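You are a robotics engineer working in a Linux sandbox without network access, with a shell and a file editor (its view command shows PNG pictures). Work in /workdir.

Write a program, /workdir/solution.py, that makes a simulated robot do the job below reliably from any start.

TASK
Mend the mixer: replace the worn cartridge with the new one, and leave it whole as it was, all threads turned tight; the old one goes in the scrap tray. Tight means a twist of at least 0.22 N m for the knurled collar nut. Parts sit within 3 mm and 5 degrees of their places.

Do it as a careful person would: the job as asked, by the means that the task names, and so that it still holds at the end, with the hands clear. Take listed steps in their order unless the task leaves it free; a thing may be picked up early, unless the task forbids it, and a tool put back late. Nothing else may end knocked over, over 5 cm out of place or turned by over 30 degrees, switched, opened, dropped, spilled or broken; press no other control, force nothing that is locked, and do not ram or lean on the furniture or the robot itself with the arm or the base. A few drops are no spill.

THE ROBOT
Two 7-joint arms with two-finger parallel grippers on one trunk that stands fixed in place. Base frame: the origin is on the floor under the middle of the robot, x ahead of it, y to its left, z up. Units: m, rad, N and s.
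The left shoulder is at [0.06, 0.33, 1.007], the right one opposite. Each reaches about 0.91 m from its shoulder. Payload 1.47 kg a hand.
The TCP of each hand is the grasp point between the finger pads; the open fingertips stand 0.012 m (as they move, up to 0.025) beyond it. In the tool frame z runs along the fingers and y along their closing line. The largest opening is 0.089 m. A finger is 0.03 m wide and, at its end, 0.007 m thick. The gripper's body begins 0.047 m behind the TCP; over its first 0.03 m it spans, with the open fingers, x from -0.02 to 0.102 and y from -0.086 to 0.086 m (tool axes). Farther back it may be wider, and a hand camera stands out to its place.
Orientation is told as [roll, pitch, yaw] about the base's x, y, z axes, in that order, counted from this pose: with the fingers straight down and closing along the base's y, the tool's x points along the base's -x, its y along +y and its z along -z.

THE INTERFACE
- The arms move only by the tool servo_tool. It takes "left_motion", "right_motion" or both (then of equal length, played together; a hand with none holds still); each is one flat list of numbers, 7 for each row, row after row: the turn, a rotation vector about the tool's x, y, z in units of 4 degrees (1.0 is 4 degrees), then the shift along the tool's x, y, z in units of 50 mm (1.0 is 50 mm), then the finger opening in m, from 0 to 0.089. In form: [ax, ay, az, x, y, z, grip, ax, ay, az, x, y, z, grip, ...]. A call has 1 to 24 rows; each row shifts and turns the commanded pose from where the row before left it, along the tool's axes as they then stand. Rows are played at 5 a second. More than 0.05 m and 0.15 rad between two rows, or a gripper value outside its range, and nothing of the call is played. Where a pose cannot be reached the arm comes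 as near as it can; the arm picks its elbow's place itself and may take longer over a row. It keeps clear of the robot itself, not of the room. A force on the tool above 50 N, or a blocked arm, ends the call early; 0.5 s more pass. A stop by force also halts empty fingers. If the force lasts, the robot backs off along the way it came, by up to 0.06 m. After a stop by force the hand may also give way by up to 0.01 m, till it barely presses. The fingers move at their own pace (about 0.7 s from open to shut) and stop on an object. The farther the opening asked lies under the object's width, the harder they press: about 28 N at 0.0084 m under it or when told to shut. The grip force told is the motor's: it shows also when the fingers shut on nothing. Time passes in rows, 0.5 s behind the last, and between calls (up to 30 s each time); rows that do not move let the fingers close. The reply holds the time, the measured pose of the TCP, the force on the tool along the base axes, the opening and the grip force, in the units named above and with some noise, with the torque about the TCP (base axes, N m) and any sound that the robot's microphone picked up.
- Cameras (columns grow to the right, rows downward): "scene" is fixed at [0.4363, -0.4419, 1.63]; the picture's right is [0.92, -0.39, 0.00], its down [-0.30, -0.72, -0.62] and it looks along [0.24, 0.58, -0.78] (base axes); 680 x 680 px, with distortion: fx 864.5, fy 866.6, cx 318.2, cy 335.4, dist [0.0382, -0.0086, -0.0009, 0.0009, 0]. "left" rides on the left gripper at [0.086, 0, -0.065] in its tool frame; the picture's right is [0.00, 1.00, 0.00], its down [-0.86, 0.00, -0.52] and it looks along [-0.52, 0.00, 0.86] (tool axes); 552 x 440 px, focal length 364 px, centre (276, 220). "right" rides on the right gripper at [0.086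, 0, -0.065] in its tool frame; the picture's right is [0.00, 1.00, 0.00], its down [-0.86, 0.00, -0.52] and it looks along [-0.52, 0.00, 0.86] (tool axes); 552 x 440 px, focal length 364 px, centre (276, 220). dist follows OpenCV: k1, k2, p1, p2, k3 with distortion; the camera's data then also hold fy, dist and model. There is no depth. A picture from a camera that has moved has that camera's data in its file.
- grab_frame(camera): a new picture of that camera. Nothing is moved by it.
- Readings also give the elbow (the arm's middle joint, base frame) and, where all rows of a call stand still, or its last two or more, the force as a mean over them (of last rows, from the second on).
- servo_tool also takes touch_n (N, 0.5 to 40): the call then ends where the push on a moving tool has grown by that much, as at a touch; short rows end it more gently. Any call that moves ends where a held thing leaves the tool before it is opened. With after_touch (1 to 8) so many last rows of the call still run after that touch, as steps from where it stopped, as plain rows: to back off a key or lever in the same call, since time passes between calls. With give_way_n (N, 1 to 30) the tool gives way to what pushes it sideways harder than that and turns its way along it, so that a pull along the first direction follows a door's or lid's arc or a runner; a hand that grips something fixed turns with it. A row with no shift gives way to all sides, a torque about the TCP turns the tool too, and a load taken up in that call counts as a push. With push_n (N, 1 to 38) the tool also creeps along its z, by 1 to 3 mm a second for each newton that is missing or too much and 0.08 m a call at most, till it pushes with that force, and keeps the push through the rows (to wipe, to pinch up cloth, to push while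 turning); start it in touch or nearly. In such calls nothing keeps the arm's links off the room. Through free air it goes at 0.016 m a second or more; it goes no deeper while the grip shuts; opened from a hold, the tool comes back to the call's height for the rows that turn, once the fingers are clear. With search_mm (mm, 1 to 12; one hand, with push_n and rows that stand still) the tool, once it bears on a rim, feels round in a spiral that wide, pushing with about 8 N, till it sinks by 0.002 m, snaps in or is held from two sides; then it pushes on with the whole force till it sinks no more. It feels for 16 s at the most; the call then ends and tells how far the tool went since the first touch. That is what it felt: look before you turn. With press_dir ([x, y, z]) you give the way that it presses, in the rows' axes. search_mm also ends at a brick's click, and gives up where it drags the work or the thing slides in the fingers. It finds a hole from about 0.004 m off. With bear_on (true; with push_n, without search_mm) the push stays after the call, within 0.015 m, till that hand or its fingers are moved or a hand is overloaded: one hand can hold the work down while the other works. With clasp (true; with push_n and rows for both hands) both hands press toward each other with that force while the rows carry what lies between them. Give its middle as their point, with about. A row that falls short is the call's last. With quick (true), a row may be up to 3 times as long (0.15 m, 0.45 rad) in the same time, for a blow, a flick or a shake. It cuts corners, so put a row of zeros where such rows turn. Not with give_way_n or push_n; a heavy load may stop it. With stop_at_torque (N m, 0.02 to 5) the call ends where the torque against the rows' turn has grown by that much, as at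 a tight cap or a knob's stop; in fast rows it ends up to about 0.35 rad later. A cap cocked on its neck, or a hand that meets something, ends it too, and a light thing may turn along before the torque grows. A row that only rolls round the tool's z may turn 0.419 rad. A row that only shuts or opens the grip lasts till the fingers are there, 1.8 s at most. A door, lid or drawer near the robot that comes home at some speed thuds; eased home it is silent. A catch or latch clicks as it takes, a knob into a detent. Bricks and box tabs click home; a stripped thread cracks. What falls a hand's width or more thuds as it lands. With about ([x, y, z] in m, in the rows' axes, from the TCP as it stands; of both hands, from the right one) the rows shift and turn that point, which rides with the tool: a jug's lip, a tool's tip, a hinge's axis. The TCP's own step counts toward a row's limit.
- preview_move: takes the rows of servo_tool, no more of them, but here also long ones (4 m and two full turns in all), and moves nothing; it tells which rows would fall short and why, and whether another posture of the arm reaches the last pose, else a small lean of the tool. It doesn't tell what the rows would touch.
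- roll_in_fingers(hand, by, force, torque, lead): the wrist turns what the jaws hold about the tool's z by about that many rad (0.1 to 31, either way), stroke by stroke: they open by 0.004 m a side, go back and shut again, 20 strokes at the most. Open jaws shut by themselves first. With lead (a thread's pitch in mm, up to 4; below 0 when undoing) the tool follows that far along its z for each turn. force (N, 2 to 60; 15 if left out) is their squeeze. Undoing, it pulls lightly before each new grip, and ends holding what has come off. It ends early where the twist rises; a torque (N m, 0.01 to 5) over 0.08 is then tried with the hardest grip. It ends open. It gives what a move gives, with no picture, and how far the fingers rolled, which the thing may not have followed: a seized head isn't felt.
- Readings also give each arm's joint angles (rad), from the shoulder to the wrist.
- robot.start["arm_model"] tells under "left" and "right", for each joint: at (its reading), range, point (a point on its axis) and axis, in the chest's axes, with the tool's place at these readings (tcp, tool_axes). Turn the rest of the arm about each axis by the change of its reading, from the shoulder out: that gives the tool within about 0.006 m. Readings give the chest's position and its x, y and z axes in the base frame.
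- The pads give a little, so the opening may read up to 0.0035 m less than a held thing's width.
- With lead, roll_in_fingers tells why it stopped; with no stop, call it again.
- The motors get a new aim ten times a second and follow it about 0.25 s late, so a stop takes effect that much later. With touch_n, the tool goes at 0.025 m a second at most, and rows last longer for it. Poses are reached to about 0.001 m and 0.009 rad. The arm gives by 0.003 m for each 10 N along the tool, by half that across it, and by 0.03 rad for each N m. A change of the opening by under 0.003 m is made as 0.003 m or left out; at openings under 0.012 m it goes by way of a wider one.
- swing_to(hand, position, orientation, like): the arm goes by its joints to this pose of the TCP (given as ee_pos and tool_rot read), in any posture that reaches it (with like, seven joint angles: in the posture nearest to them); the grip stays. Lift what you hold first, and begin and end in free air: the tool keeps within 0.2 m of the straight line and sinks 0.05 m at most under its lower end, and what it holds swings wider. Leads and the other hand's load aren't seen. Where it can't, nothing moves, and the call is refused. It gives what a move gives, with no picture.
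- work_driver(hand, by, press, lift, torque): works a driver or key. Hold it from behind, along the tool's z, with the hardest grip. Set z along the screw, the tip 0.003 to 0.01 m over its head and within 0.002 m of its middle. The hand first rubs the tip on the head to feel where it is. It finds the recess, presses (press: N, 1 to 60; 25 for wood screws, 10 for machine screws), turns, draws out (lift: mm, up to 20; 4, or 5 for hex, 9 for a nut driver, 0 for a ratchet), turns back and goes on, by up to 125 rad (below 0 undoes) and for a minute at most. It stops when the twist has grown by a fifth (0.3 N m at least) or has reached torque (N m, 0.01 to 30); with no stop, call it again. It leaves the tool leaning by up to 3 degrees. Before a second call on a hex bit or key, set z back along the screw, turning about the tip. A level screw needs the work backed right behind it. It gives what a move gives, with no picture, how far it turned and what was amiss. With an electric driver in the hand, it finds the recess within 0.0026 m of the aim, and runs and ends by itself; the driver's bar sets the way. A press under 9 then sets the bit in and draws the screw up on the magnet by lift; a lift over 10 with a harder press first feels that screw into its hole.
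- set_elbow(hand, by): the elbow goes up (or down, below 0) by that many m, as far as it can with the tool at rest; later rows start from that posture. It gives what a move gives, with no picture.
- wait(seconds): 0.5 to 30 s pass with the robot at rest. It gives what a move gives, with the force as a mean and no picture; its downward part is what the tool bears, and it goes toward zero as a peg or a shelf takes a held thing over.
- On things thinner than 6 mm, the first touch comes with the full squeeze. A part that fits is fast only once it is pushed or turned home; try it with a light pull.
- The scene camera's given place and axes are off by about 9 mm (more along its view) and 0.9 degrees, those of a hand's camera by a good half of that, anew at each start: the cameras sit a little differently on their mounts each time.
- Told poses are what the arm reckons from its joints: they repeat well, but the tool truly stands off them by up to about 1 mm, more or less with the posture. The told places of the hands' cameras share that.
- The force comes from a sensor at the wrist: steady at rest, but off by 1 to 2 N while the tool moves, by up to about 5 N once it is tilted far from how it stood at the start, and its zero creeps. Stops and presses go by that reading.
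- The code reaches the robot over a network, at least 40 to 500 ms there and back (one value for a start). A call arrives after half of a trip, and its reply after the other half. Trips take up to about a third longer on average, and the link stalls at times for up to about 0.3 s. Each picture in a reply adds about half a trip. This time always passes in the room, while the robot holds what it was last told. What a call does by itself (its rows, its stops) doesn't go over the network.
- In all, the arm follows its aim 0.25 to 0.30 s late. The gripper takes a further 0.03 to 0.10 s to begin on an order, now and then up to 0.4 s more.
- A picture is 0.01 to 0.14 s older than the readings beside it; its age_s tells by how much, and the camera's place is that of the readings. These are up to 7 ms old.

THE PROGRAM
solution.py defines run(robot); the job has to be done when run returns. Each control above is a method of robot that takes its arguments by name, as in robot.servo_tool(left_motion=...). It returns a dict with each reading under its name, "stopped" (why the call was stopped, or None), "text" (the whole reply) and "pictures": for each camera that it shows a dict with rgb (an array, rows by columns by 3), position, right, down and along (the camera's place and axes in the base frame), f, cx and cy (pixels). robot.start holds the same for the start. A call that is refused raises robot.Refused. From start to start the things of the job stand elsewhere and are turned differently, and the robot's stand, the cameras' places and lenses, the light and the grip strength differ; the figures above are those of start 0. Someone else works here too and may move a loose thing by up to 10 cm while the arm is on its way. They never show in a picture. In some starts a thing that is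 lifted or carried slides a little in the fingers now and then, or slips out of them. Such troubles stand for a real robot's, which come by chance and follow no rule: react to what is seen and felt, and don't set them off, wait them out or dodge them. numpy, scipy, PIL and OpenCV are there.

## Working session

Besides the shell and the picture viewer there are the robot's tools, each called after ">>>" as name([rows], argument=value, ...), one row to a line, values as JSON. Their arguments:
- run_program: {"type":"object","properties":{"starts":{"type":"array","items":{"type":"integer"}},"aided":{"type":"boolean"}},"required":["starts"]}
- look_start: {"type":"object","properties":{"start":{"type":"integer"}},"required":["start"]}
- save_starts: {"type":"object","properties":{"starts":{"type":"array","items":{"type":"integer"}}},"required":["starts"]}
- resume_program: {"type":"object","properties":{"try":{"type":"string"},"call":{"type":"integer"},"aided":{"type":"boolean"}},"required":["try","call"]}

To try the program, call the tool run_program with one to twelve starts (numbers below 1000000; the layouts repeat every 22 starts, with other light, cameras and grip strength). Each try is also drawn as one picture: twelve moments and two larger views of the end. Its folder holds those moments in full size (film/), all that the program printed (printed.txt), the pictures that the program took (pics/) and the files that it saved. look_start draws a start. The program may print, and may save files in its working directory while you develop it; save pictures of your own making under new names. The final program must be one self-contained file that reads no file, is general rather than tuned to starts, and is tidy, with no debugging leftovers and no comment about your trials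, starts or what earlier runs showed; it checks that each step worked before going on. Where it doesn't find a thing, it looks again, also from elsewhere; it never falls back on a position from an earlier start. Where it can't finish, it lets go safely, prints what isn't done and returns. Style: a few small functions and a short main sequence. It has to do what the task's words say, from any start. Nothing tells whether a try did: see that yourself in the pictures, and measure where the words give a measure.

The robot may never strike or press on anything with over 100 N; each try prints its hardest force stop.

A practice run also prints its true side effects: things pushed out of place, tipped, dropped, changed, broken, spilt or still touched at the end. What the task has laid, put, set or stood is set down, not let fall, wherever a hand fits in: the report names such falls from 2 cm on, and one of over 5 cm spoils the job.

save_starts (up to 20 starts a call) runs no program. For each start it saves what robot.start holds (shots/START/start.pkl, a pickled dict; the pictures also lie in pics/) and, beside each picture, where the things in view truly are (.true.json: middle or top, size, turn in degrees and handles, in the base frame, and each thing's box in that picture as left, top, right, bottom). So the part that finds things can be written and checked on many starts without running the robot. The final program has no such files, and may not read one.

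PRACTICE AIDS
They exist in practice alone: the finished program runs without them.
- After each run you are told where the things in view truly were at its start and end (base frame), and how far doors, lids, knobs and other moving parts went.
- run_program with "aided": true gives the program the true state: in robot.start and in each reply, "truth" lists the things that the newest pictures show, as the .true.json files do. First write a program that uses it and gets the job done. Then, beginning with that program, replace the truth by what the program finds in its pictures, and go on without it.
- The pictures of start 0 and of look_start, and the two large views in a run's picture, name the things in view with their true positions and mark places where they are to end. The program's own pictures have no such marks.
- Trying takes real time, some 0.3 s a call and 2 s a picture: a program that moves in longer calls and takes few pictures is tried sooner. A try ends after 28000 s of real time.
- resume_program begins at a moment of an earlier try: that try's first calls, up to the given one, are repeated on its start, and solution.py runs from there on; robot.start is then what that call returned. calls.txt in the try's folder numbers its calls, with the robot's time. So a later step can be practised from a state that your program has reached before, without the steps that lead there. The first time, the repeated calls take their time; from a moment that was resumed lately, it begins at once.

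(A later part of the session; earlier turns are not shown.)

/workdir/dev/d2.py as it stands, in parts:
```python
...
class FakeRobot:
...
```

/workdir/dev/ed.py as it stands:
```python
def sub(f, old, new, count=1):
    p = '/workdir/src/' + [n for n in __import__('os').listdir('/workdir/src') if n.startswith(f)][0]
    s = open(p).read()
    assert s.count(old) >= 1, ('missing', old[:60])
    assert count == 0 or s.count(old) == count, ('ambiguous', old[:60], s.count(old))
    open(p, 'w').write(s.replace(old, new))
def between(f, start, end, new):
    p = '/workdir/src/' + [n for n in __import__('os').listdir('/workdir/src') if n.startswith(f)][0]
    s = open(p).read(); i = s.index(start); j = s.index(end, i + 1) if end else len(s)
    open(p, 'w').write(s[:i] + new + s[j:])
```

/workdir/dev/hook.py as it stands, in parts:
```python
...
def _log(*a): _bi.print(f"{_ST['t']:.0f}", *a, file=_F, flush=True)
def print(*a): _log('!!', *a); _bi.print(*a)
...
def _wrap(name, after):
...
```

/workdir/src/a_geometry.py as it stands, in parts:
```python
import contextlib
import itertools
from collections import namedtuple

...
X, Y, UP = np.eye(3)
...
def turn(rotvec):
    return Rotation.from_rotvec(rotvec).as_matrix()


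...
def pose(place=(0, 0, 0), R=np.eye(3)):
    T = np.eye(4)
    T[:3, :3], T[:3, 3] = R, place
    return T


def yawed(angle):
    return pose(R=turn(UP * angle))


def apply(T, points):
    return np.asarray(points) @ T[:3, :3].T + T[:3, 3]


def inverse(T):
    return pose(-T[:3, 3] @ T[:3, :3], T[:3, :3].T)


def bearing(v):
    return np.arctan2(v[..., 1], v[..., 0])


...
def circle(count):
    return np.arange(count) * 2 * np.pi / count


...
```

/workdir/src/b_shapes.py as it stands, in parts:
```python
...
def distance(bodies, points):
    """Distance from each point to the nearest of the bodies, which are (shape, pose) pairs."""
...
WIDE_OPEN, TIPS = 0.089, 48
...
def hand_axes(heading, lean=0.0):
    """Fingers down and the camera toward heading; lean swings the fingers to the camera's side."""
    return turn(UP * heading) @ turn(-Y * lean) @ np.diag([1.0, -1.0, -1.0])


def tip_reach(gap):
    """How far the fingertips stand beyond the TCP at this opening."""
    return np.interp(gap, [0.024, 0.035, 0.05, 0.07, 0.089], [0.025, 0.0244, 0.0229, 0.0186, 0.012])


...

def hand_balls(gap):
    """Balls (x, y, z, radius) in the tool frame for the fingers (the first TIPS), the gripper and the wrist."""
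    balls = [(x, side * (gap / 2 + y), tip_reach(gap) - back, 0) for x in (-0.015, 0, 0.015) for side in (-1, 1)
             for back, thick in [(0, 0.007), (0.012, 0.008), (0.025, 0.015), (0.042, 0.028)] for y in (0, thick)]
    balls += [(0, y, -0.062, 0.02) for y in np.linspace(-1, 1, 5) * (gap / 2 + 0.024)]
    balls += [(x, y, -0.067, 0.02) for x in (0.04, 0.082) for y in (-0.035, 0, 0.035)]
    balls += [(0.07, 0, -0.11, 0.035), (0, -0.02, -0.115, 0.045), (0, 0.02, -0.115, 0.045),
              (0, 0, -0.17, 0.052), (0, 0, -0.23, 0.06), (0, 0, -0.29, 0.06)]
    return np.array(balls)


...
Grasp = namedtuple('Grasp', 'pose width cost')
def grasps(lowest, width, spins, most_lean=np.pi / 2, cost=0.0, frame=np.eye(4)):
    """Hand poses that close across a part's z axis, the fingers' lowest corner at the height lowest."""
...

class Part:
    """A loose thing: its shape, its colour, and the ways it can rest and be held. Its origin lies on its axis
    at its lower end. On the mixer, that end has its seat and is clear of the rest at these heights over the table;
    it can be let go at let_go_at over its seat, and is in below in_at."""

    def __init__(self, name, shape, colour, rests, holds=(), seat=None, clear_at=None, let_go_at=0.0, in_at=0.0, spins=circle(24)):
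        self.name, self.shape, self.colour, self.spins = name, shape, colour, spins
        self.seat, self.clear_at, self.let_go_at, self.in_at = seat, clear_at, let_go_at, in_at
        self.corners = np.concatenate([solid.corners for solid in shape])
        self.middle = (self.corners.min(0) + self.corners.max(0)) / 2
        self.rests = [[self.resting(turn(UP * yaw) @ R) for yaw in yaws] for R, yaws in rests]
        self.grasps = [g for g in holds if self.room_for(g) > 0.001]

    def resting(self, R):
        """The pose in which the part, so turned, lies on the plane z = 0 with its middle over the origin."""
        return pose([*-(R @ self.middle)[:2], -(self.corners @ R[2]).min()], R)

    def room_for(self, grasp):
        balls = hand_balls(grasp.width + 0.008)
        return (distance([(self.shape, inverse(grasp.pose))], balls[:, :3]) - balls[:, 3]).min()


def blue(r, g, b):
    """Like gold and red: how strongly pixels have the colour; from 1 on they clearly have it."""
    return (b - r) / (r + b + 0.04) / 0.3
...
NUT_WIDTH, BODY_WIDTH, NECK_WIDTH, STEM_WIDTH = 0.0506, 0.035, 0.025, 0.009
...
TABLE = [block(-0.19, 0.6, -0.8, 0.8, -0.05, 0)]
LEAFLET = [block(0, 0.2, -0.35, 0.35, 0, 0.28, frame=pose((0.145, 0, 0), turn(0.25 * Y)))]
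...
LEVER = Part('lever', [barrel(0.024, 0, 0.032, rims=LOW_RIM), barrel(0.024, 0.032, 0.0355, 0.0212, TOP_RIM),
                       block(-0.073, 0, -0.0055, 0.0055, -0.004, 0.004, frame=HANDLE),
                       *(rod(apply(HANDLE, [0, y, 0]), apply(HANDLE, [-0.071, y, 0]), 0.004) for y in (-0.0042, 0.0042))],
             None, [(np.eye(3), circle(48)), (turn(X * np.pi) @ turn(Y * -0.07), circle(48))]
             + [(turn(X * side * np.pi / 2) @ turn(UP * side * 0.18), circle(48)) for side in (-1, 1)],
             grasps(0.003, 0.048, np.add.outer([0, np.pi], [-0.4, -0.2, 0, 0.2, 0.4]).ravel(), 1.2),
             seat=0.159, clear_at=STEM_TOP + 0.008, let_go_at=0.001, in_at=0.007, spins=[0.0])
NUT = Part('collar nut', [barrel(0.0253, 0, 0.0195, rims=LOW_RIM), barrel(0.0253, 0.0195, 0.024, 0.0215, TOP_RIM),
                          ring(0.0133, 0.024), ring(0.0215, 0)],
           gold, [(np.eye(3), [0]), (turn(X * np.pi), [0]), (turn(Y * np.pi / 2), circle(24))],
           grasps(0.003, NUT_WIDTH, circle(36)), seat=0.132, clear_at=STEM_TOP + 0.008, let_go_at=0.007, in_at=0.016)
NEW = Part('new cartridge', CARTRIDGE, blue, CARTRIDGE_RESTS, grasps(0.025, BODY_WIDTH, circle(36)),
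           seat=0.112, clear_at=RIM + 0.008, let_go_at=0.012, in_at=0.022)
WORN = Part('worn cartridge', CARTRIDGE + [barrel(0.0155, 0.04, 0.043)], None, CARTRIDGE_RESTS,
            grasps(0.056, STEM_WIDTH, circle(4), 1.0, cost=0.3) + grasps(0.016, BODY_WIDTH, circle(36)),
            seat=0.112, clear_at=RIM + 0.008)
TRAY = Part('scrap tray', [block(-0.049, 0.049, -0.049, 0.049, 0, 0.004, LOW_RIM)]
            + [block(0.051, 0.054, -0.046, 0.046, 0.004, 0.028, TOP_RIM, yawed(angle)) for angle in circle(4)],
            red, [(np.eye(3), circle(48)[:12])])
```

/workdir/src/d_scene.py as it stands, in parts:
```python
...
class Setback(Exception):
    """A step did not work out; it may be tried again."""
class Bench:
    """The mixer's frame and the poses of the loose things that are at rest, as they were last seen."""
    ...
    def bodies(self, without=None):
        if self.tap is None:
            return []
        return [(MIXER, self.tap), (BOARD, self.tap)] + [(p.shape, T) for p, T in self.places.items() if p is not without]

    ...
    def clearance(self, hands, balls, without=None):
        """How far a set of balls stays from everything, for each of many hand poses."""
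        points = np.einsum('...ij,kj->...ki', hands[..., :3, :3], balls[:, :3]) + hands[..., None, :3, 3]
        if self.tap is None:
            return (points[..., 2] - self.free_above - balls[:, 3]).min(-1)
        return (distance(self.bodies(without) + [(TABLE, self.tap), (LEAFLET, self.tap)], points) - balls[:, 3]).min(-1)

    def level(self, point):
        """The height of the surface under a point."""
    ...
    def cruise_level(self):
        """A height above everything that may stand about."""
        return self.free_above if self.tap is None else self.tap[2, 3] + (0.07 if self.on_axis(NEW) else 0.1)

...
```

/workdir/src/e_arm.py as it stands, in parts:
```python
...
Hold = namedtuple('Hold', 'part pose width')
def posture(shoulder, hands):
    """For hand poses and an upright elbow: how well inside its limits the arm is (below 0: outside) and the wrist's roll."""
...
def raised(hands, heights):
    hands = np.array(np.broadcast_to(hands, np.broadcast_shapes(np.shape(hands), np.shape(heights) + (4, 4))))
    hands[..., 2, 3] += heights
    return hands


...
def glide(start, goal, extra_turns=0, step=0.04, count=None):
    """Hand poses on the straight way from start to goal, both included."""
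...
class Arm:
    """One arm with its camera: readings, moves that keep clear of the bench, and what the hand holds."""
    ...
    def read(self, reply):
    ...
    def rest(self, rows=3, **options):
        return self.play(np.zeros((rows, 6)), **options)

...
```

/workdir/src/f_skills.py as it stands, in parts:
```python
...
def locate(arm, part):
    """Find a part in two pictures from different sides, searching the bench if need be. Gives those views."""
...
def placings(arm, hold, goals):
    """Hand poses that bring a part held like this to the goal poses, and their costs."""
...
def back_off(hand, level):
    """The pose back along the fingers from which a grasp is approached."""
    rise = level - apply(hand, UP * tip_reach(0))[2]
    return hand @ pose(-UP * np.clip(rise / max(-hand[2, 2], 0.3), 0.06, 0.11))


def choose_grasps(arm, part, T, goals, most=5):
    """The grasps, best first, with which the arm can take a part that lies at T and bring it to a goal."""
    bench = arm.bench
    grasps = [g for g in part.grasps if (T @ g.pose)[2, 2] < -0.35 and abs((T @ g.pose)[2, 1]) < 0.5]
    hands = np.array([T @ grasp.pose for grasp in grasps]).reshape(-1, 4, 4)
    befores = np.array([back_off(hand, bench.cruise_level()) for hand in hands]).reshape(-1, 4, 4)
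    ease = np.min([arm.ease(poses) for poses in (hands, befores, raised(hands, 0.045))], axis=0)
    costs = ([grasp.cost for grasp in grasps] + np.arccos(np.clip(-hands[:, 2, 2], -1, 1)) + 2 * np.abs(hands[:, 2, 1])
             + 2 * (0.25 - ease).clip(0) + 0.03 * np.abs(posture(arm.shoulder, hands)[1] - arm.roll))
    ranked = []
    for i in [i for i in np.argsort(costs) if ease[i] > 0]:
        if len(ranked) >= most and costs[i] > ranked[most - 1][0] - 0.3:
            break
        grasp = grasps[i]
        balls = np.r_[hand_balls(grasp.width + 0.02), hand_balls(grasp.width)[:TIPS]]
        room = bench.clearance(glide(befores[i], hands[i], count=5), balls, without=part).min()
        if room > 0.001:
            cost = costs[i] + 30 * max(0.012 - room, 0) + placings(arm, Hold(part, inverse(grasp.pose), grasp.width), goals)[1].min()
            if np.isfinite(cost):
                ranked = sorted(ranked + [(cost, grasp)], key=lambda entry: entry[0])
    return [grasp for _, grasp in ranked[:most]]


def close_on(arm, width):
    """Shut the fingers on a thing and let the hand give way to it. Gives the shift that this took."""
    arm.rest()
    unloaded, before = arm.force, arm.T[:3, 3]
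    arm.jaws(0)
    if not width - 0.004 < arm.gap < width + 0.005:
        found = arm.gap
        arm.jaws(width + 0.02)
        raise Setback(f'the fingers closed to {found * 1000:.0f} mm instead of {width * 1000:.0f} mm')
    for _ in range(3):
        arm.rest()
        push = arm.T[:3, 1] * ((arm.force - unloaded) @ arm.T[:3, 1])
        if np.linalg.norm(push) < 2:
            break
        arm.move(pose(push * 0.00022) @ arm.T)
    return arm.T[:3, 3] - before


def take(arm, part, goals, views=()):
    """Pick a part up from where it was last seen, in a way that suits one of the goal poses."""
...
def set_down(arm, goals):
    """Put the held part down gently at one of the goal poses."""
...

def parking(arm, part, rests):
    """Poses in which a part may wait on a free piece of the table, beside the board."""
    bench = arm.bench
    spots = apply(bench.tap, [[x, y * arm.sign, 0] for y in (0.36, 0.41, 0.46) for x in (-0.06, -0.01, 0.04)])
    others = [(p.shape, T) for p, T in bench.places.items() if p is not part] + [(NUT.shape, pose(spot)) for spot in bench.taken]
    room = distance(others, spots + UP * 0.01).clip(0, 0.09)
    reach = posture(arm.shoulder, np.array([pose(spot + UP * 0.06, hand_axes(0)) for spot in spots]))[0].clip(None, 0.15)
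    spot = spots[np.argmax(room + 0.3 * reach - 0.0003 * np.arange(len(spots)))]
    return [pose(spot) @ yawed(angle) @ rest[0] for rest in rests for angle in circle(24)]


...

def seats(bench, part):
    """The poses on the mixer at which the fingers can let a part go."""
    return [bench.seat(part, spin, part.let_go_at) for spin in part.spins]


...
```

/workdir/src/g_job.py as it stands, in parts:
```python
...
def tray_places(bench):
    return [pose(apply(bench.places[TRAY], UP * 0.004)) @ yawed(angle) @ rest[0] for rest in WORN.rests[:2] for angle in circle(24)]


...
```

```bash
cd /workdir && dev/lg 027_start54 210 | tail -32; echo; dev/lg 027_start58 210 | grep -B5 -A7 slipped; echo; dev/lg 027_start59 210 | grep -B3 -A4 'no longer'
```

```text
511 grip_nut[34] tap [0.6805 0.1698] [[0.68, 0.17, 0.891], 173.0, 0] 
518 grip_nut[34] tap [0.6805 0.1698] [[0.68, 0.17, 0.891], 173.0, 0] 
534 grip_nut[34] tap [0.6805 0.1698] [[0.68, 0.17, 0.89], -114.0, 0] 
550 grip_nut[34] tap [0.6805 0.1698] [[0.68, 0.17, 0.888], -40.0, 0] 
565 grip_nut[34] tap [0.6805 0.1697] [[0.68, 0.17, 0.887], 33.0, 0] 
588 grip_nut[34] tap [0.6805 0.1698] [[0.681, 0.17, 0.886], 107.0, 0] 
610 grip_nut[34] tap [0.6805 0.1698] [[0.681, 0.17, 0.885], -179.0, 0] 
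619 grip_nut[34] tap [0.6805 0.1698] [[0.68, 0.17, 0.885], -178.0, 0] 
632 grip_nut[34] tap [0.6805 0.1698] [[0.681, 0.17, 0.885], 171.0, 0] 
633 tighten[34] True [[0.681, 0.17, 0.885], 172.0, 0] 
642 touch_top[34] 0.158 -0.0 tapz 0.7396 abs -0.4 
655 locate[36] lever true [0.62, 0.53, 0.762] y-61 t0 err [ 1.5 0.7 -0.9] y-61 t1 sup [0.5, 0.47] 
673 take[37] l p[0.6519 0.5482 0.7854] lean0 roll-0.08/-0.16 g0.0480 
674 inspect[38] lever true [0.62, 0.531, 0.782] y-61 t0 err [ 0.9 0.5 -0.5] y-62 t0 in hand [-35.2 -0.6 3.5] sup 0.39 
676 ~ stopped in row 4 (left hand): the held thing left the tool; the commanded pose is now the measured one [-0.141, 0.579, -0.141, 1.522, 0.086, 1.04, 0.119]
678 !! the lever slipped out of the fingers; trying again
686 locate[40] lever true [0.589, 0.58, 0.757] y100 t175 err [0.3 0.2 2. ] y-81 t173 sup [0.51, 0.49] cpu4.3
686 !! the lever cannot be taken as it lies; trying again
697 locate[42] lever true [0.589, 0.58, 0.757] y100 t175 err [-0.3 0.2 2.1] y-80 t172 sup [0.51, 0.48] 
697 !! the lever cannot be taken as it lies; trying again
705 locate[44] lever true [0.589, 0.58, 0.757] y100 t175 err [ 0.1 -0.1 2.6] y-80 t173 sup [0.58, 0.44] 
705 !! the lever cannot be taken as it lies; trying again
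712 locate[46] lever true [0.589, 0.58, 0.757] y100 t175 err [-0.2 0.1 2.6] y-80 t172 sup [0.5, 0.46] 
712 !! the lever cannot be taken as it lies; trying again
720 locate[48] lever true [0.589, 0.58, 0.757] y100 t175 err [ 0.2 -0.1 2.5] y-80 t173 sup [0.57, 0.47] 
720 !! the lever cannot be taken as it lies; trying again
728 locate[50] lever true [0.589, 0.58, 0.757] y100 t175 err [0.3 0.5 1.6] y-80 t174 sup [0.5, 0.49] 
728 !! the lever cannot be taken as it lies; trying again
736 locate[52] lever true [0.589, 0.58, 0.757] y100 t175 err [0.4 0. 1.7] y-79 t174 sup [0.57, 0.46] 
736 !! the lever cannot be taken as it lies; giving up
736 !! not done: refitting the lever
740 END cpu 25

74 touch_top[8] 0.194 -0.8 tapz 0.7392 abs -1.6 
87 ~ heard: pop 
93 take[8] l p[0.6806 0.072 0.9611] lean11 roll2.12/2.25 g0.0475 
94 inspect[9] lever true [0.644, 0.071, 0.956] y-90 t0 err [ 2.7 1.2 -1.1] y-89 t1 in hand [31.7 13.3 -0.1] sup 0.28 
97 ~ heard: thud stopped in row 6 (left hand): the held thing left the tool; the commanded pose is now the measured one 
99 !! the lever slipped out of the fingers; trying again
109 locate[11] lever true [0.702, 0.233, 0.774] y-35 t0 err [-0.5 1.9 -0.7] y-35 t1 sup [0.51, 0.46] 
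123 grip_nut[11] tap [0.6799 0.0719] [[0.68, 0.07, 0.884], -90.0, 0] 
133 grip_nut[11] tap [0.68 0.0717] [[0.68, 0.07, 0.884], -90.0, 0] 
146 grip_nut[11] tap [0.68 0.0716] [[0.68, 0.07, 0.885], -163.0, 0] 
157 grip_nut[11] tap [0.68 0.0715] [[0.68, 0.07, 0.886], 123.0, 0] 
169 grip_nut[11] tap [0.68 0.0715] [[0.68, 0.07, 0.887], 50.0, 0] 
184 grip_nut[11] tap [0.68 0.0715] [[0.68, 0.07, 0.889], -24.0, 0] 

439 key_in[28] [[0.68, 0.17, 0.889], 90.0, 0] 
445 touch_top[28] 0.186 0.2 tapz 0.7398 abs 0.0 
457 locate[30] collar true [0.62, 0.632, 0.752] y-143 t0 err [0.3 0.2 1.1] y-60 t2 sup [0.62, 0.62] 
462 !! the collar nut is no longer where it was; trying again
470 locate[33] collar true [0.686, 0.62, 0.752] y-141 t0 err [-0.3 0.3 1.7] y-90 t4 sup [0.56, 0.5] 
491 take[34] l p[0.6861 0.6204 0.7909] lean10 roll0.53/0.53 g0.0508 
492 inspect[35] collar true [0.686, 0.62, 0.772] y-141 t0 err [-0.2 0.1 0.8] y-90 t1 in hand [-3.3 0.3 17.4] sup 0.56 
497 inspect[36] collar true [0.679, 0.17, 0.956] y174 t1 err [ 0.5 -0.1 0.9] y-135 t0 in hand [-3.2 0.1 17.3] sup 0.61 
```

View /workdir/runs/027_start54/film.png

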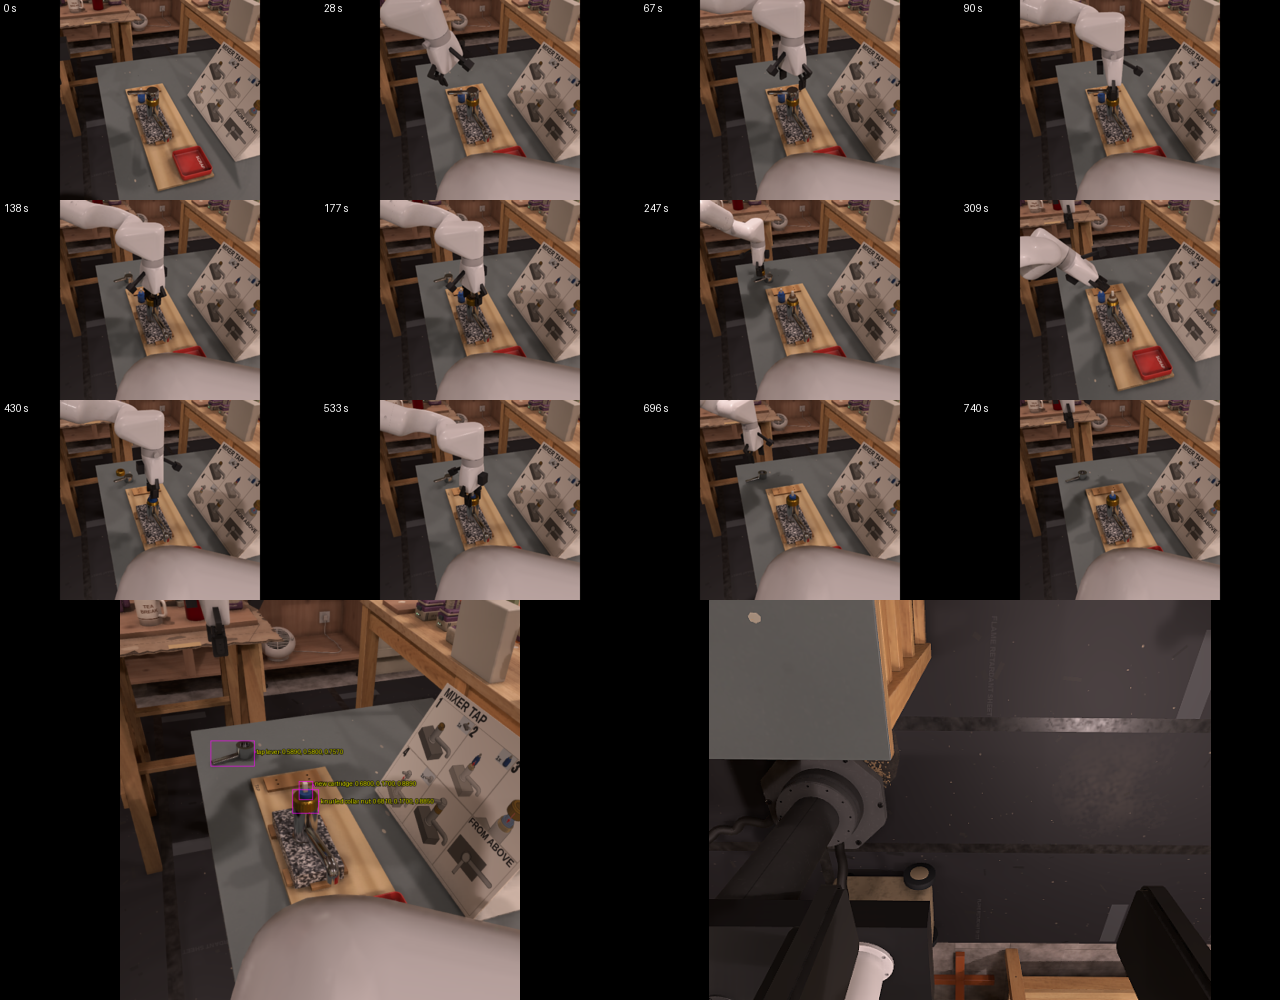

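```bash
cd /workdir && for d in runs/*; do [ -f $d/log.txt ] && grep -q "slipped" $d/log.txt && { echo $d; sed 's/  */ /g' $d/log.txt | grep -B2 -A1 "slipped" | cut -c1-130; }; done 2>/dev/null | tail -40; ls dev; nproc
```

```text
runs/025_start47
211 inspect[13] collar true [0.679, 0.071, 0.945] y-170 t0 err [ 0.1 -0.2 -1.3] y-90 t1 in hand [ 0.6 -0.1 12.9] sup 0.68 
215 ~ stopped in row 15 (left hand): the held thing left the tool; the commanded pose is now the measured one [-0.091, 1.004, -0.3
216 !! the collar nut slipped out of the fingers; trying again
226 locate[15] collar true [0.72, 0.533, 0.752] y-155 t0 err [ 0. -1. -1.2] y-90 t1 sup [0.69, 0.66] 
runs/026_start51
448 inspect[32] collar true [0.717, 0.581, 0.772] y172 t0 err [1.1 0.2 0.4] y-105 t1 in hand [-2.7 0.9 15.4] sup 0.74 
450 ~ stopped in row 4 (left hand): the held thing left the tool; the commanded pose is now the measured one [-0.058, 0.766, -0.21
452 !! the collar nut slipped out of the fingers; trying again
459 locate[34] collar true [0.692, 0.562, 0.752] y175 t0 err [ 0.3 -0.9 0.1] y-90 t1 sup [0.68, 0.81] 
runs/027_start54
674 inspect[38] lever true [0.62, 0.531, 0.782] y-61 t0 err [ 0.9 0.5 -0.5] y-62 t0 in hand [-35.2 -0.6 3.5] sup 0.39 
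676 ~ stopped in row 4 (left hand): the held thing left the tool; the commanded pose is now the measured one [-0.141, 0.579, -0.14
678 !! the lever slipped out of the fingers; trying again
686 locate[40] lever true [0.589, 0.58, 0.757] y100 t175 err [0.3 0.2 2. ] y-81 t173 sup [0.51, 0.49] cpu4.3
runs/027_start58
94 inspect[9] lever true [0.644, 0.071, 0.956] y-90 t0 err [ 2.7 1.2 -1.1] y-89 t1 in hand [31.7 13.3 -0.1] sup 0.28 
97 ~ heard: thud stopped in row 6 (left hand): the held thing left the tool; the commanded pose is now the measured one 
99 !! the lever slipped out of the fingers; trying again
109 locate[11] lever true [0.702, 0.233, 0.774] y-35 t0 err [-0.5 1.9 -0.7] y-35 t1 sup [0.51, 0.46] 
build
d2.py
data.py
e1.py
e10.py
e11.py
e12.py
e13.py
e14.py
e2.py
e3.py
e4.py
e5.py
e6.py
e7.py
e8.py
e9.py
ed.py
hook.py
lg
lib.py
lib2.py
log.py
mont.py
vis.py
x1.py
x2.py
x3.py
2
```

```bash
cd /workdir && cp -r src src_v1 && python3 - <<'E'
exec(open('dev/ed.py').read())
sub('b','''    def room_for(self, grasp):
        balls = hand_balls(grasp.width + 0.008)
        return (distance([(self.shape, inverse(grasp.pose))], balls[:, :3]) - balls[:, 3]).min()
''','''    def room_for(self, grasp):
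        gap = grasp.width + 0.008
        pads = itertools.product(np.linspace(-0.015, 0.015, 7), np.outer([-1, 1], gap / 2 + np.array([0, 0.004, 0.012])).ravel(),
                                 tip_reach(grasp.width) - np.linspace(0, 0.05, 11), [0])
        balls = np.r_[hand_balls(gap), list(pads)]
        return (distance([(self.shape, inverse(grasp.pose))], balls[:, :3]) - balls[:, 3]).min()
''')
sub('b','''             grasps(0.003, 0.048, np.add.outer([0, np.pi], [-0.4, -0.2, 0, 0.2, 0.4]).ravel(), 1.2),
''','''             [grasp._replace(cost=0.3 * abs(grasp.pose[0, 1])) for grasp in grasps(0.003, 0.048, circle(36), 1.2)]
             + grasps(0.008, 0.048, circle(36), 1.2, frame=upended(0.0355)),
''')
sub('b','''           grasps(0.003, NUT_WIDTH, circle(36)), seat''','''           grasps(0.003, NUT_WIDTH, circle(36)) + grasps(0.004, NUT_WIDTH, circle(36), 1.2, frame=upended(0.024)),
           seat''')
sub('b','''class Part:''','''def upended(height):
    """The frame of a part of this height that stands on its head."""
    return pose(UP * height, turn(X * np.pi))


class Part:''')
E
cat > dev/p1.py <<'E'
exec(open('/workdir/dev/d2.py').read())
print([len(p.grasps) for p in (LEVER,NUT,NEW,WORN)])
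def mk(y,side):
    b=Bench(1.007); b.tap=pose([0.68,y,0.74]); b.places={TRAY:pose([0.755,y-0.232,0.752])}
    a=Arm(FakeRobot(),side,b); return a,b
def scatter(rng,b,part,k,xs,ys):
    while True:
        p=apply(b.tap,[rng.uniform(*xs),rng.uniform(*ys),0])
        T=pose([*p[:2],b.level(p)])@yawed(rng.uniform(0,6.28))@part.rests[k][0]
        c=apply(T,part.corners)
        if distance(b.bodies(),c).min()>-0.0005 and all(abs(b.level(q)-b.level(p))<1e-3 for q in c[c[:,2]<b.level(p)+0.001]): return T
def plan(a,part,goals):
    b=a.bench; T=b.places[part]
    if choose_grasps(a,part,T,goals,most=1): return 'direct'
    park=parking(a,part,part.rests)
    stops=[S for S in park[::2] if choose_grasps(a,part,S,goals,most=1)]
    if stops and choose_grasps(a,part,T,stops,most=1): return 'one'
    return 'any' if choose_grasps(a,part,T,park,most=1) else 'none'
if __name__=='__main__':
  from collections import Counter
  rng=np.random.default_rng(0)
  for part,ks in [(LEVER,[0,1,2,3]),(NUT,[0,1,2]),(NEW,[0,1])]:
    for k in ks:
        C=Counter(); t0=time.time()
        for i in range(12):
            a,b=mk(rng.choice([0.07,0.12,0.17]),'left')
            b.places[part]=scatter(rng,b,part,k,(-0.14,0.12),(0.03,0.5))
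            C[plan(a,part,seats(b,part))]+=1
        print(part.name,k,dict(C),round((time.time()-t0)/12,1))
E
time python3 dev/p1.py
```

```text
[508, 1080, 612, 656]
lever 0 {'direct': 11, 'one': 1} 0.3
lever 1 {'any': 12} 3.8
lever 2 {'none': 10, 'any': 2} 3.9
lever 3 {'none': 8, 'any': 4} 3.9
collar nut 0 {'direct': 12} 0.1
collar nut 1 {'one': 5, 'any': 7} 7.6
collar nut 2 {'direct': 11, 'one': 1} 0.6
new cartridge 0 {'direct': 12} 0.0
new cartridge 1 {'none': 2, 'direct': 10} 0.2
real	4m9.004s
user	4m8.508s
sys	0m0.166s
```

```bash
cd /workdir && python3 - <<'E'
exec(open('dev/ed.py').read())
sub('b','''def upended(height):''','''def corner_grasps(height, width, frame=np.eye(4)):
    """Slanting hand poses in which only a corner of the pads reaches past a part's z axis, at this height."""
    found = []
    for spin, lean, side in itertools.product(circle(36), np.radians([35, 45, 55, 65]), (-1, 1)):
        R = hand_axes(spin, side * lean)
        corner = height * UP + side * 0.008 * turn(UP * spin)[:, 0]
        found.append(Grasp(frame @ pose(corner - side * 0.015 * R[:, 0] - tip_reach(width) * R[:, 2], R), width, 0.5))
    return found


def upended(height):''')
sub('b','''             + grasps(0.008, 0.048, circle(36), 1.2, frame=upended(0.0355)),
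''','''             + grasps(0.008, 0.048, circle(36), 1.2, frame=upended(0.0355))
             + corner_grasps(0.011, 0.048) + corner_grasps(0.027, 0.048, upended(0.0355)),
''')
E
cat > dev/p2.py <<'E'
__name__='x'
exec(open('/workdir/dev/p1.py').read())
def picks(a,part,T):
    b=a.bench; out=[]
    for g in part.grasps:
        h=T@g.pose
        if h[2,2]<-0.35 and abs(h[2,1])<0.5:
            balls=np.r_[hand_balls(g.width+0.02),hand_balls(g.width)[:TIPS]]
            if (apply(h,balls[:,:3])[:,2]-balls[:,3]).min()>0.741: out.append(g)
    return out
a,b=mk(0.17,'left')
for part,k in [(LEVER,1),(LEVER,2),(LEVER,3),(NUT,1),(NUT,2)]:
    T=pose([0.62,0.53,0.74])@part.rests[k][0]
    G=picks(a,part,T)
    ok=[g for g in G if np.isfinite(placings(a,Hold(part,inverse(g.pose),g.width),seats(b,part))[1].min())]
    park=parking(a,part,part.rests)
    n=[sum(np.isfinite(placings(a,Hold(part,inverse(g.pose),g.width),park[24*j:24*j+24])[1].min()) for g in G[::max(1,len(G)//60)]) for j in range(len(part.rests))]
    print(part.name,k,len(G),'to seat',len(ok),'to rests',n,park[0][:3,3])
    if k>1 and part is LEVER:
        for g in G[:14]: print('   ',(T@g.pose)[2,:3].round(2),g.pose[:3,2].round(2),g.cost,any(g is o for o in ok))
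E
time python3 dev/p2.py
```

```text
[878, 1080, 612, 656]
lever 1 411 to seat 0 to rests [np.int64(0), np.int64(67), np.int64(2), np.int64(3)] [0.6554 0.53   0.74  ]
lever 2 50 to seat 2 to rests [np.int64(0), np.int64(13), np.int64(50), np.int64(0)] [0.6554 0.53   0.74  ]
    [ 0.92  0.01 -0.38] [-0.07  0.38  0.92] 0.0 False
    [-0.54  0.35 -0.77] [ 0.14  0.81 -0.57] 0.5 True
    [-0.4   0.35 -0.85] [ 0.16  0.89 -0.42] 0.5 True
    [-0.56  0.18 -0.81] [ 0.    0.82 -0.57] 0.5 False
    [-0.42  0.18 -0.89] [ 0.    0.91 -0.42] 0.5 False
    [-0.71  0.01 -0.71] [-0.12  0.7  -0.71] 0.5 False
    [-0.57  0.01 -0.82] [-0.14  0.81 -0.57] 0.5 False
    [-0.42  0.01 -0.91] [-0.16  0.89 -0.42] 0.5 False
    [-0.7  -0.17 -0.7 ] [-0.24  0.66 -0.71] 0.5 False
    [-0.57 -0.17 -0.81] [-0.28  0.77 -0.57] 0.5 False
    [-0.42 -0.17 -0.89] [-0.31  0.85 -0.42] 0.5 False
    [-0.54 -0.34 -0.77] [-0.41  0.71 -0.57] 0.5 False
    [-0.4  -0.34 -0.85] [-0.45  0.78 -0.42] 0.5 False
    [ 0.54 -0.35 -0.77] [ 0.14  0.81 -0.57] 0.5 False
lever 3 50 to seat 19 to rests [np.int64(0), np.int64(13), np.int64(0), np.int64(50)] [0.6554 0.53   0.74  ]
    [ 0.92 -0.01 -0.38] [-0.07 -0.38  0.92] 0.0 False
    [ 0.77 -0.34 -0.54] [-0.29 -0.5  -0.82] 0.5 False
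    [ 0.67 -0.34 -0.67] [-0.35 -0.61 -0.71] 0.5 False
    [ 0.54 -0.34 -0.77] [-0.41 -0.71 -0.57] 0.5 False
    [ 0.4  -0.34 -0.85] [-0.45 -0.78 -0.42] 0.5 False
    [ 0.81 -0.17 -0.57] [-0.2  -0.54 -0.82] 0.5 True
    [ 0.7  -0.17 -0.7 ] [-0.24 -0.66 -0.71] 0.5 True
    [ 0.57 -0.17 -0.81] [-0.28 -0.77 -0.57] 0.5 True
    [ 0.42 -0.17 -0.89] [-0.31 -0.85 -0.42] 0.5 False
    [ 0.71  0.01 -0.71] [-0.12 -0.7  -0.71] 0.5 True
    [ 0.57  0.01 -0.82] [-0.14 -0.81 -0.57] 0.5 True
    [ 0.42  0.01 -0.91] [-0.16 -0.89 -0.42] 0.5 True
    [ 0.56  0.18 -0.81] [-0.   -0.82 -0.57] 0.5 True
    [ 0.42  0.18 -0.89] [-0.   -0.91 -0.42] 0.5 True
collar nut 1 360 to seat 0 to rests [np.int64(0), np.int64(60), np.int64(2)] [0.62   0.53   0.7401]
collar nut 2 42 to seat 31 to rests [np.int64(6), np.int64(6), np.int64(42)] [0.62   0.53   0.7401]
real	0m5.564s
user	0m5.598s
sys	0m0.060s
```

```bash
cd /workdir && python3 - <<'E'
exec(open('dev/ed.py').read())
sub('d',"""        points = np.einsum('...ij,kj->...ki', hands[..., :3, :3], balls[:, :3]) + hands[..., None, :3, 3]
        if self.tap is None:
            return (points[..., 2] - self.free_above - balls[:, 3]).min(-1)
        return (distance(self.bodies(without) + [(TABLE, self.tap), (LEAFLET, self.tap)], points) - balls[:, 3]).min(-1)
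""","""        points = balls[..., :3] @ hands[..., :3, :3].swapaxes(-1, -2) + hands[..., None, :3, 3]
        if self.tap is None:
            return (points[..., 2] - self.free_above - balls[..., 3]).min(-1)
        return (distance(self.bodies(without) + [(TABLE, self.tap), (LEAFLET, self.tap)], points) - balls[..., 3]).min(-1)
""")
sub('b','''def hand_balls(gap):''','''@functools.lru_cache
def hand_balls(gap):''')
sub('a','import contextlib\n','import contextlib\nimport functools\n')
between('f','def choose_grasps','def close_on','''def choose_grasps(arm, part, T, goals, most=5):
    """The grasps, best first, with which the arm can take a part that lies at T and bring it to a goal."""
    bench = arm.bench
    grasps = [g for g in part.grasps if T[2] @ g.pose[:, 2] < -0.35 and abs(T[2] @ g.pose[:, 1]) < 0.5]
    if not grasps or not goals:
        return []
    hands = T @ np.array([grasp.pose for grasp in grasps])
    befores = np.array([back_off(hand, bench.cruise_level()) for hand in hands])
    balls = np.array([np.r_[hand_balls(grasp.width + 0.02), hand_balls(grasp.width)[:TIPS]] for grasp in grasps])
    ease = np.min([arm.ease(poses) for poses in (hands, befores, raised(hands, 0.045))], axis=0)
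    usable = (ease > 0) & (bench.clearance(hands, balls, without=part) > 0.001)
    costs = ([grasp.cost for grasp in grasps] + np.arccos(np.clip(-hands[:, 2, 2], -1, 1)) + 2 * np.abs(hands[:, 2, 1])
             + 2 * (0.25 - ease).clip(0) + 0.03 * np.abs(posture(arm.shoulder, hands)[1] - arm.roll))
    ranked = []
    for i in [i for i in np.argsort(costs) if usable[i]]:
        if len(ranked) >= most and (most == 1 or costs[i] > ranked[most - 1][0] - 0.3):
            break
        cost = costs[i] + placings(arm, Hold(part, inverse(grasps[i].pose), grasps[i].width), goals)[1].min()
        room = bench.clearance(glide(befores[i], hands[i], count=5), balls[i], without=part).min() if np.isfinite(cost) else 0
        if room > 0.001:
            ranked = sorted(ranked + [(cost + 30 * max(0.012 - room, 0), grasps[i])], key=lambda entry: entry[0])
    return [grasp for _, grasp in ranked[:most]]


''')
between('f','def parking','def seats','''def parking(arm, part, rests, reach_weight=0.3):
    """Poses in which a part may wait on a free piece of the table, beside the board."""
    bench = arm.bench
    spots = apply(bench.tap, [[x, y * arm.sign, 0] for y in (0.36, 0.41, 0.46) for x in (-0.06, -0.01, 0.04)])
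    others = [(p.shape, T) for p, T in bench.places.items() if p is not part] + [(NUT.shape, pose(spot)) for spot in bench.taken]
    room = distance(others, spots + UP * 0.01).clip(0, 0.09)
    reach = posture(arm.shoulder, np.array([pose(spot + UP * 0.06, hand_axes(0)) for spot in spots]))[0].clip(None, 0.15)
    spot = spots[np.argmax(room + 0.3 * reach - 0.0003 * np.arange(len(spots)))]
    return [pose(spot) @ yawed(angle) @ rest[0] for rest in rests for angle in circle(24)]


def spun(part, poses):
    """These poses and all that differ from them only by a turn of a round part about its axis."""
    return [T @ yawed(spin) for T in poses for spin in (part.spins if abs(T[2, 2]) < 0.9 else [0])]


def next_stop(arm, part, goals):
    """The goals if the part can be brought there as it lies; else the poses on the table that lead on to them."""
    for _ in range(4):
        if choose_grasps(arm, part, arm.bench.places[part], goals, most=1):
            return goals
        goals = spun(part, [T for T in parking(arm, part, part.rests)[::2] if choose_grasps(arm, part, T, goals, most=1)])
    raise Setback(f'the {part.name} cannot be taken as it lies')


def fetch(arm, part, goals, views):
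    """Pick up a part that was just located. If it lies awkwardly for the goals, lay it down other ways first."""
    for _ in range(5):
        stops = next_stop(arm, part, goals)
        take(arm, part, stops, views)
        if stops is goals:
            return
        set_down(arm, stops)
        views = locate(arm, part)
    raise Setback(f'the {part.name} does not stay as it is laid')


''')
sub('f',', reach_weight=0.3','')
E
cat > dev/p1.py <<'E'
exec(open('/workdir/dev/d2.py').read())
def mk(y,side):
    b=Bench(1.007); b.tap=pose([0.68,y,0.74]); b.places={TRAY:pose([0.755,y-0.232,0.752])}
    a=Arm(FakeRobot(),side,b); return a,b
def scatter(rng,b,part,k,xs,ys):
    while True:
        p=apply(b.tap,[rng.uniform(*xs),rng.uniform(*ys),0])
        T=pose([*p[:2],b.level(p)])@yawed(rng.uniform(0,6.28))@part.rests[k][0]@yawed(rng.uniform(0,6.28)*(part is not LEVER))
        c=apply(T,part.corners)
        if distance(b.bodies(),c).min()>-0.0005 and all(abs(b.level(q)-b.level(p))<1e-3 for q in c[c[:,2]<b.level(p)+0.001]): return T
def plan(a,part,goals):
    b=a.bench
    for n in range(5):
        try: stops=next_stop(a,part,goals)
        except Setback: return 'none'
        g=choose_grasps(a,part,b.places[part],stops)[0]
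        if stops is goals: return n
        b.places[part]=stops[int(np.argmin(placings(a,Hold(part,inverse(g.pose),g.width),stops)[1]))]
    return 'loop'
if __name__=='__main__':
  from collections import Counter
  rng=np.random.default_rng(0)
  for part,ks in eval(sys.argv[1]):
    for k in ks:
        C=Counter(); t0=time.time(); bad=[]; N=int(sys.argv[2])
        for i in range(N):
            a,b=mk(rng.choice([0.07,0.12,0.17]),'left' if part is not WORN else 'right')
            T=b.places[part]=scatter(rng,b,part,k,(-0.14,0.12),(0.03,0.5) if part is not WORN else (-0.35,0.12))
            r=plan(a,part,seats(b,part) if part is not WORN else tray_places(b)); C[r]+=1
            if r=='none': bad.append(np.r_[apply(inverse(b.tap)@T,part.middle),b.tap[1,3],bearing(T[:3,0 if part is LEVER else 2])].round(2).tolist())
        print(part.name,k,dict(C),round((time.time()-t0)/N,1),bad[:4],flush=True)
E
export OMP_NUM_THREADS=1 OPENBLAS_NUM_THREADS=1; (timeout 500 python3 dev/p1.py "[(LEVER,[0,1,2,3])]" 12 > /tmp/a.txt 2>&1 &  timeout 500 python3 dev/p1.py "[(NUT,[1,2]),(NEW,[1]),(WORN,[0,1])]" 16 > /tmp/b.txt 2>&1; wait); cat /tmp/a.txt /tmp/b.txt
```

```text
lever 0 {0: 10, 1: 2} 0.5 []
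lever 1 {'none': 1, 1: 8, 2: 3} 4.4 [[0.1, 0.05, 0.03, 0.17, -1.69]]
lever 2 {2: 4, 1: 3, 3: 4, 0: 1} 7.5 []
lever 3 {0: 12} 0.0 []
collar nut 1 {1: 16} 3.4 []
collar nut 2 {0: 15, 'none': 1} 0.7 [[0.08, 0.1, 0.04, 0.12, 2.55]]
new cartridge 1 {0: 14, 'none': 2} 0.6 [[0.08, 0.1, 0.03, 0.17, -1.86], [0.07, 0.5, 0.02, 0.17, 2.2]]
worn cartridge 0 {0: 12, 'none': 4} 1.5 [[0.04, 0.04, 0.09, 0.12, 0.0], [0.1, 0.04, 0.05, 0.17, 0.0], [-0.0, -0.13, 0.05, 0.07, 0.0], [-0.0, 0.05, 0.09, 0.12, 0.0]]
worn cartridge 1 {'none': 9, 1: 4, 'loop': 2, 0: 1} 4.3 [[0.07, -0.25, 0.03, 0.07, 0.47], [-0.0, -0.18, 0.03, 0.17, -2.28], [0.01, -0.17, 0.03, 0.12, -2.37], [0.11, 0.07, 0.03, 0.12, -0.25]]
```

```bash
cd /workdir && python3 - <<'E'
exec(open('dev/ed.py').read())
sub('b','''def upended(height):''','''def end_grasps(length):
    """Hand poses that close on the two ends of a part that lies on its side."""
    hand = pose([0.006 - tip_reach(length), 0, length / 2], np.c_[Y, UP, X])
    return [Grasp(yawed(spin) @ hand, length, 0.8) for spin in circle(24)]


def upended(height):''')
sub('b','''corner_grasps(0.027, 0.048, upended(0.0355)),''','''corner_grasps(0.027, 0.048, upended(0.0355)) + end_grasps(0.0355),''')
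sub('b','''1.2, frame=upended(0.024)),''','''1.2, frame=upended(0.024))
           + end_grasps(0.024),''')
sub('b','''grasps(0.025, BODY_WIDTH, circle(36)),''','''grasps(0.025, BODY_WIDTH, circle(36)) + end_grasps(0.074),''')
sub('b','''grasps(0.016, BODY_WIDTH, circle(36)),''','''grasps(0.016, BODY_WIDTH, circle(36)) + end_grasps(0.074),''')
sub('g','''    return [pose(apply(bench.places[TRAY], UP * 0.004)) @ yawed(angle) @ rest[0] for rest in WORN.rests[:2] for angle in circle(24)]''',
'''    floor = pose(apply(bench.places[TRAY], UP * 0.004))
    return spun(WORN, [floor @ yawed(angle) @ rest[0] for rest in WORN.rests[:2] for angle in circle(24)])''')
E
cat > dev/drop.py <<'E'

import random as _rd, os as _os
_DROPPED = {}
_WHICH = None
_order = Arm.order
def _order2(self, control, **a):
    key = self.side + '_motion'
    fr = [f.name for f in _tb.extract_stack()]
    if control == 'servo_tool' and self.hold and 'hover' in fr and 'travel' in fr:
        tag = (self.hold.part.name, 'insert' in fr)
        rows = np.array(a[key]).reshape(-1, 7)
        if tag not in _DROPPED and (_WHICH is None or tag[0] in _WHICH) and len(rows) > 3:
            _DROPPED[tag] = 1
            rng = _rd.Random(hash((round(float(self.bench.tap[0, 3]), 6), len(_DROPPED))))
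            k = rng.randrange(0, len(rows))
            rows = rows[:k + 3]; rows[k:, 6] = min(self.hold.width + 0.01, 0.089)
            _order(self, control, **{key: rows.ravel().tolist()})
            _log('DROP', tag, f'row {k}', self.T[:3, 3].round(2))
            self.rest(3)
            return _order(self, control, **{key: [0] * 7})
    return _order(self, control, **a)
Arm.order = _order2
_wrap('next_stop', lambda r, a, p, g: 'direct' if r is g else f'stop {len(r)}')
E
dev/build dev/drop.py; export OMP_NUM_THREADS=1 OPENBLAS_NUM_THREADS=1; (timeout 500 python3 dev/p1.py "[(WORN,[1])]" 24 > /tmp/a.txt 2>&1 &  timeout 500 python3 dev/p1.py "[(NUT,[2]),(NEW,[1])]" 30 > /tmp/b.txt 2>&1; wait); cat /tmp/a.txt /tmp/b.txt
```

```text
1578 solution.py
worn cartridge 1 {0: 12, 'none': 11, 1: 1} 3.5 [[0.1, -0.06, 0.03, 0.12, -1.7], [0.06, -0.24, 0.03, 0.17, -0.78], [0.06, -0.12, 0.03, 0.12, -2.96], [0.08, 0.11, 0.03, 0.17, -0.27]]
collar nut 2 {0: 25, 1: 3, 'none': 2} 1.0 [[0.09, 0.06, 0.04, 0.07, 2.11], [0.08, 0.1, 0.04, 0.07, 2.55]]
new cartridge 1 {0: 26, 'none': 2, 1: 2} 0.4 [[0.08, 0.1, 0.03, 0.17, -1.86], [0.07, 0.11, 0.03, 0.12, -1.58]]
```

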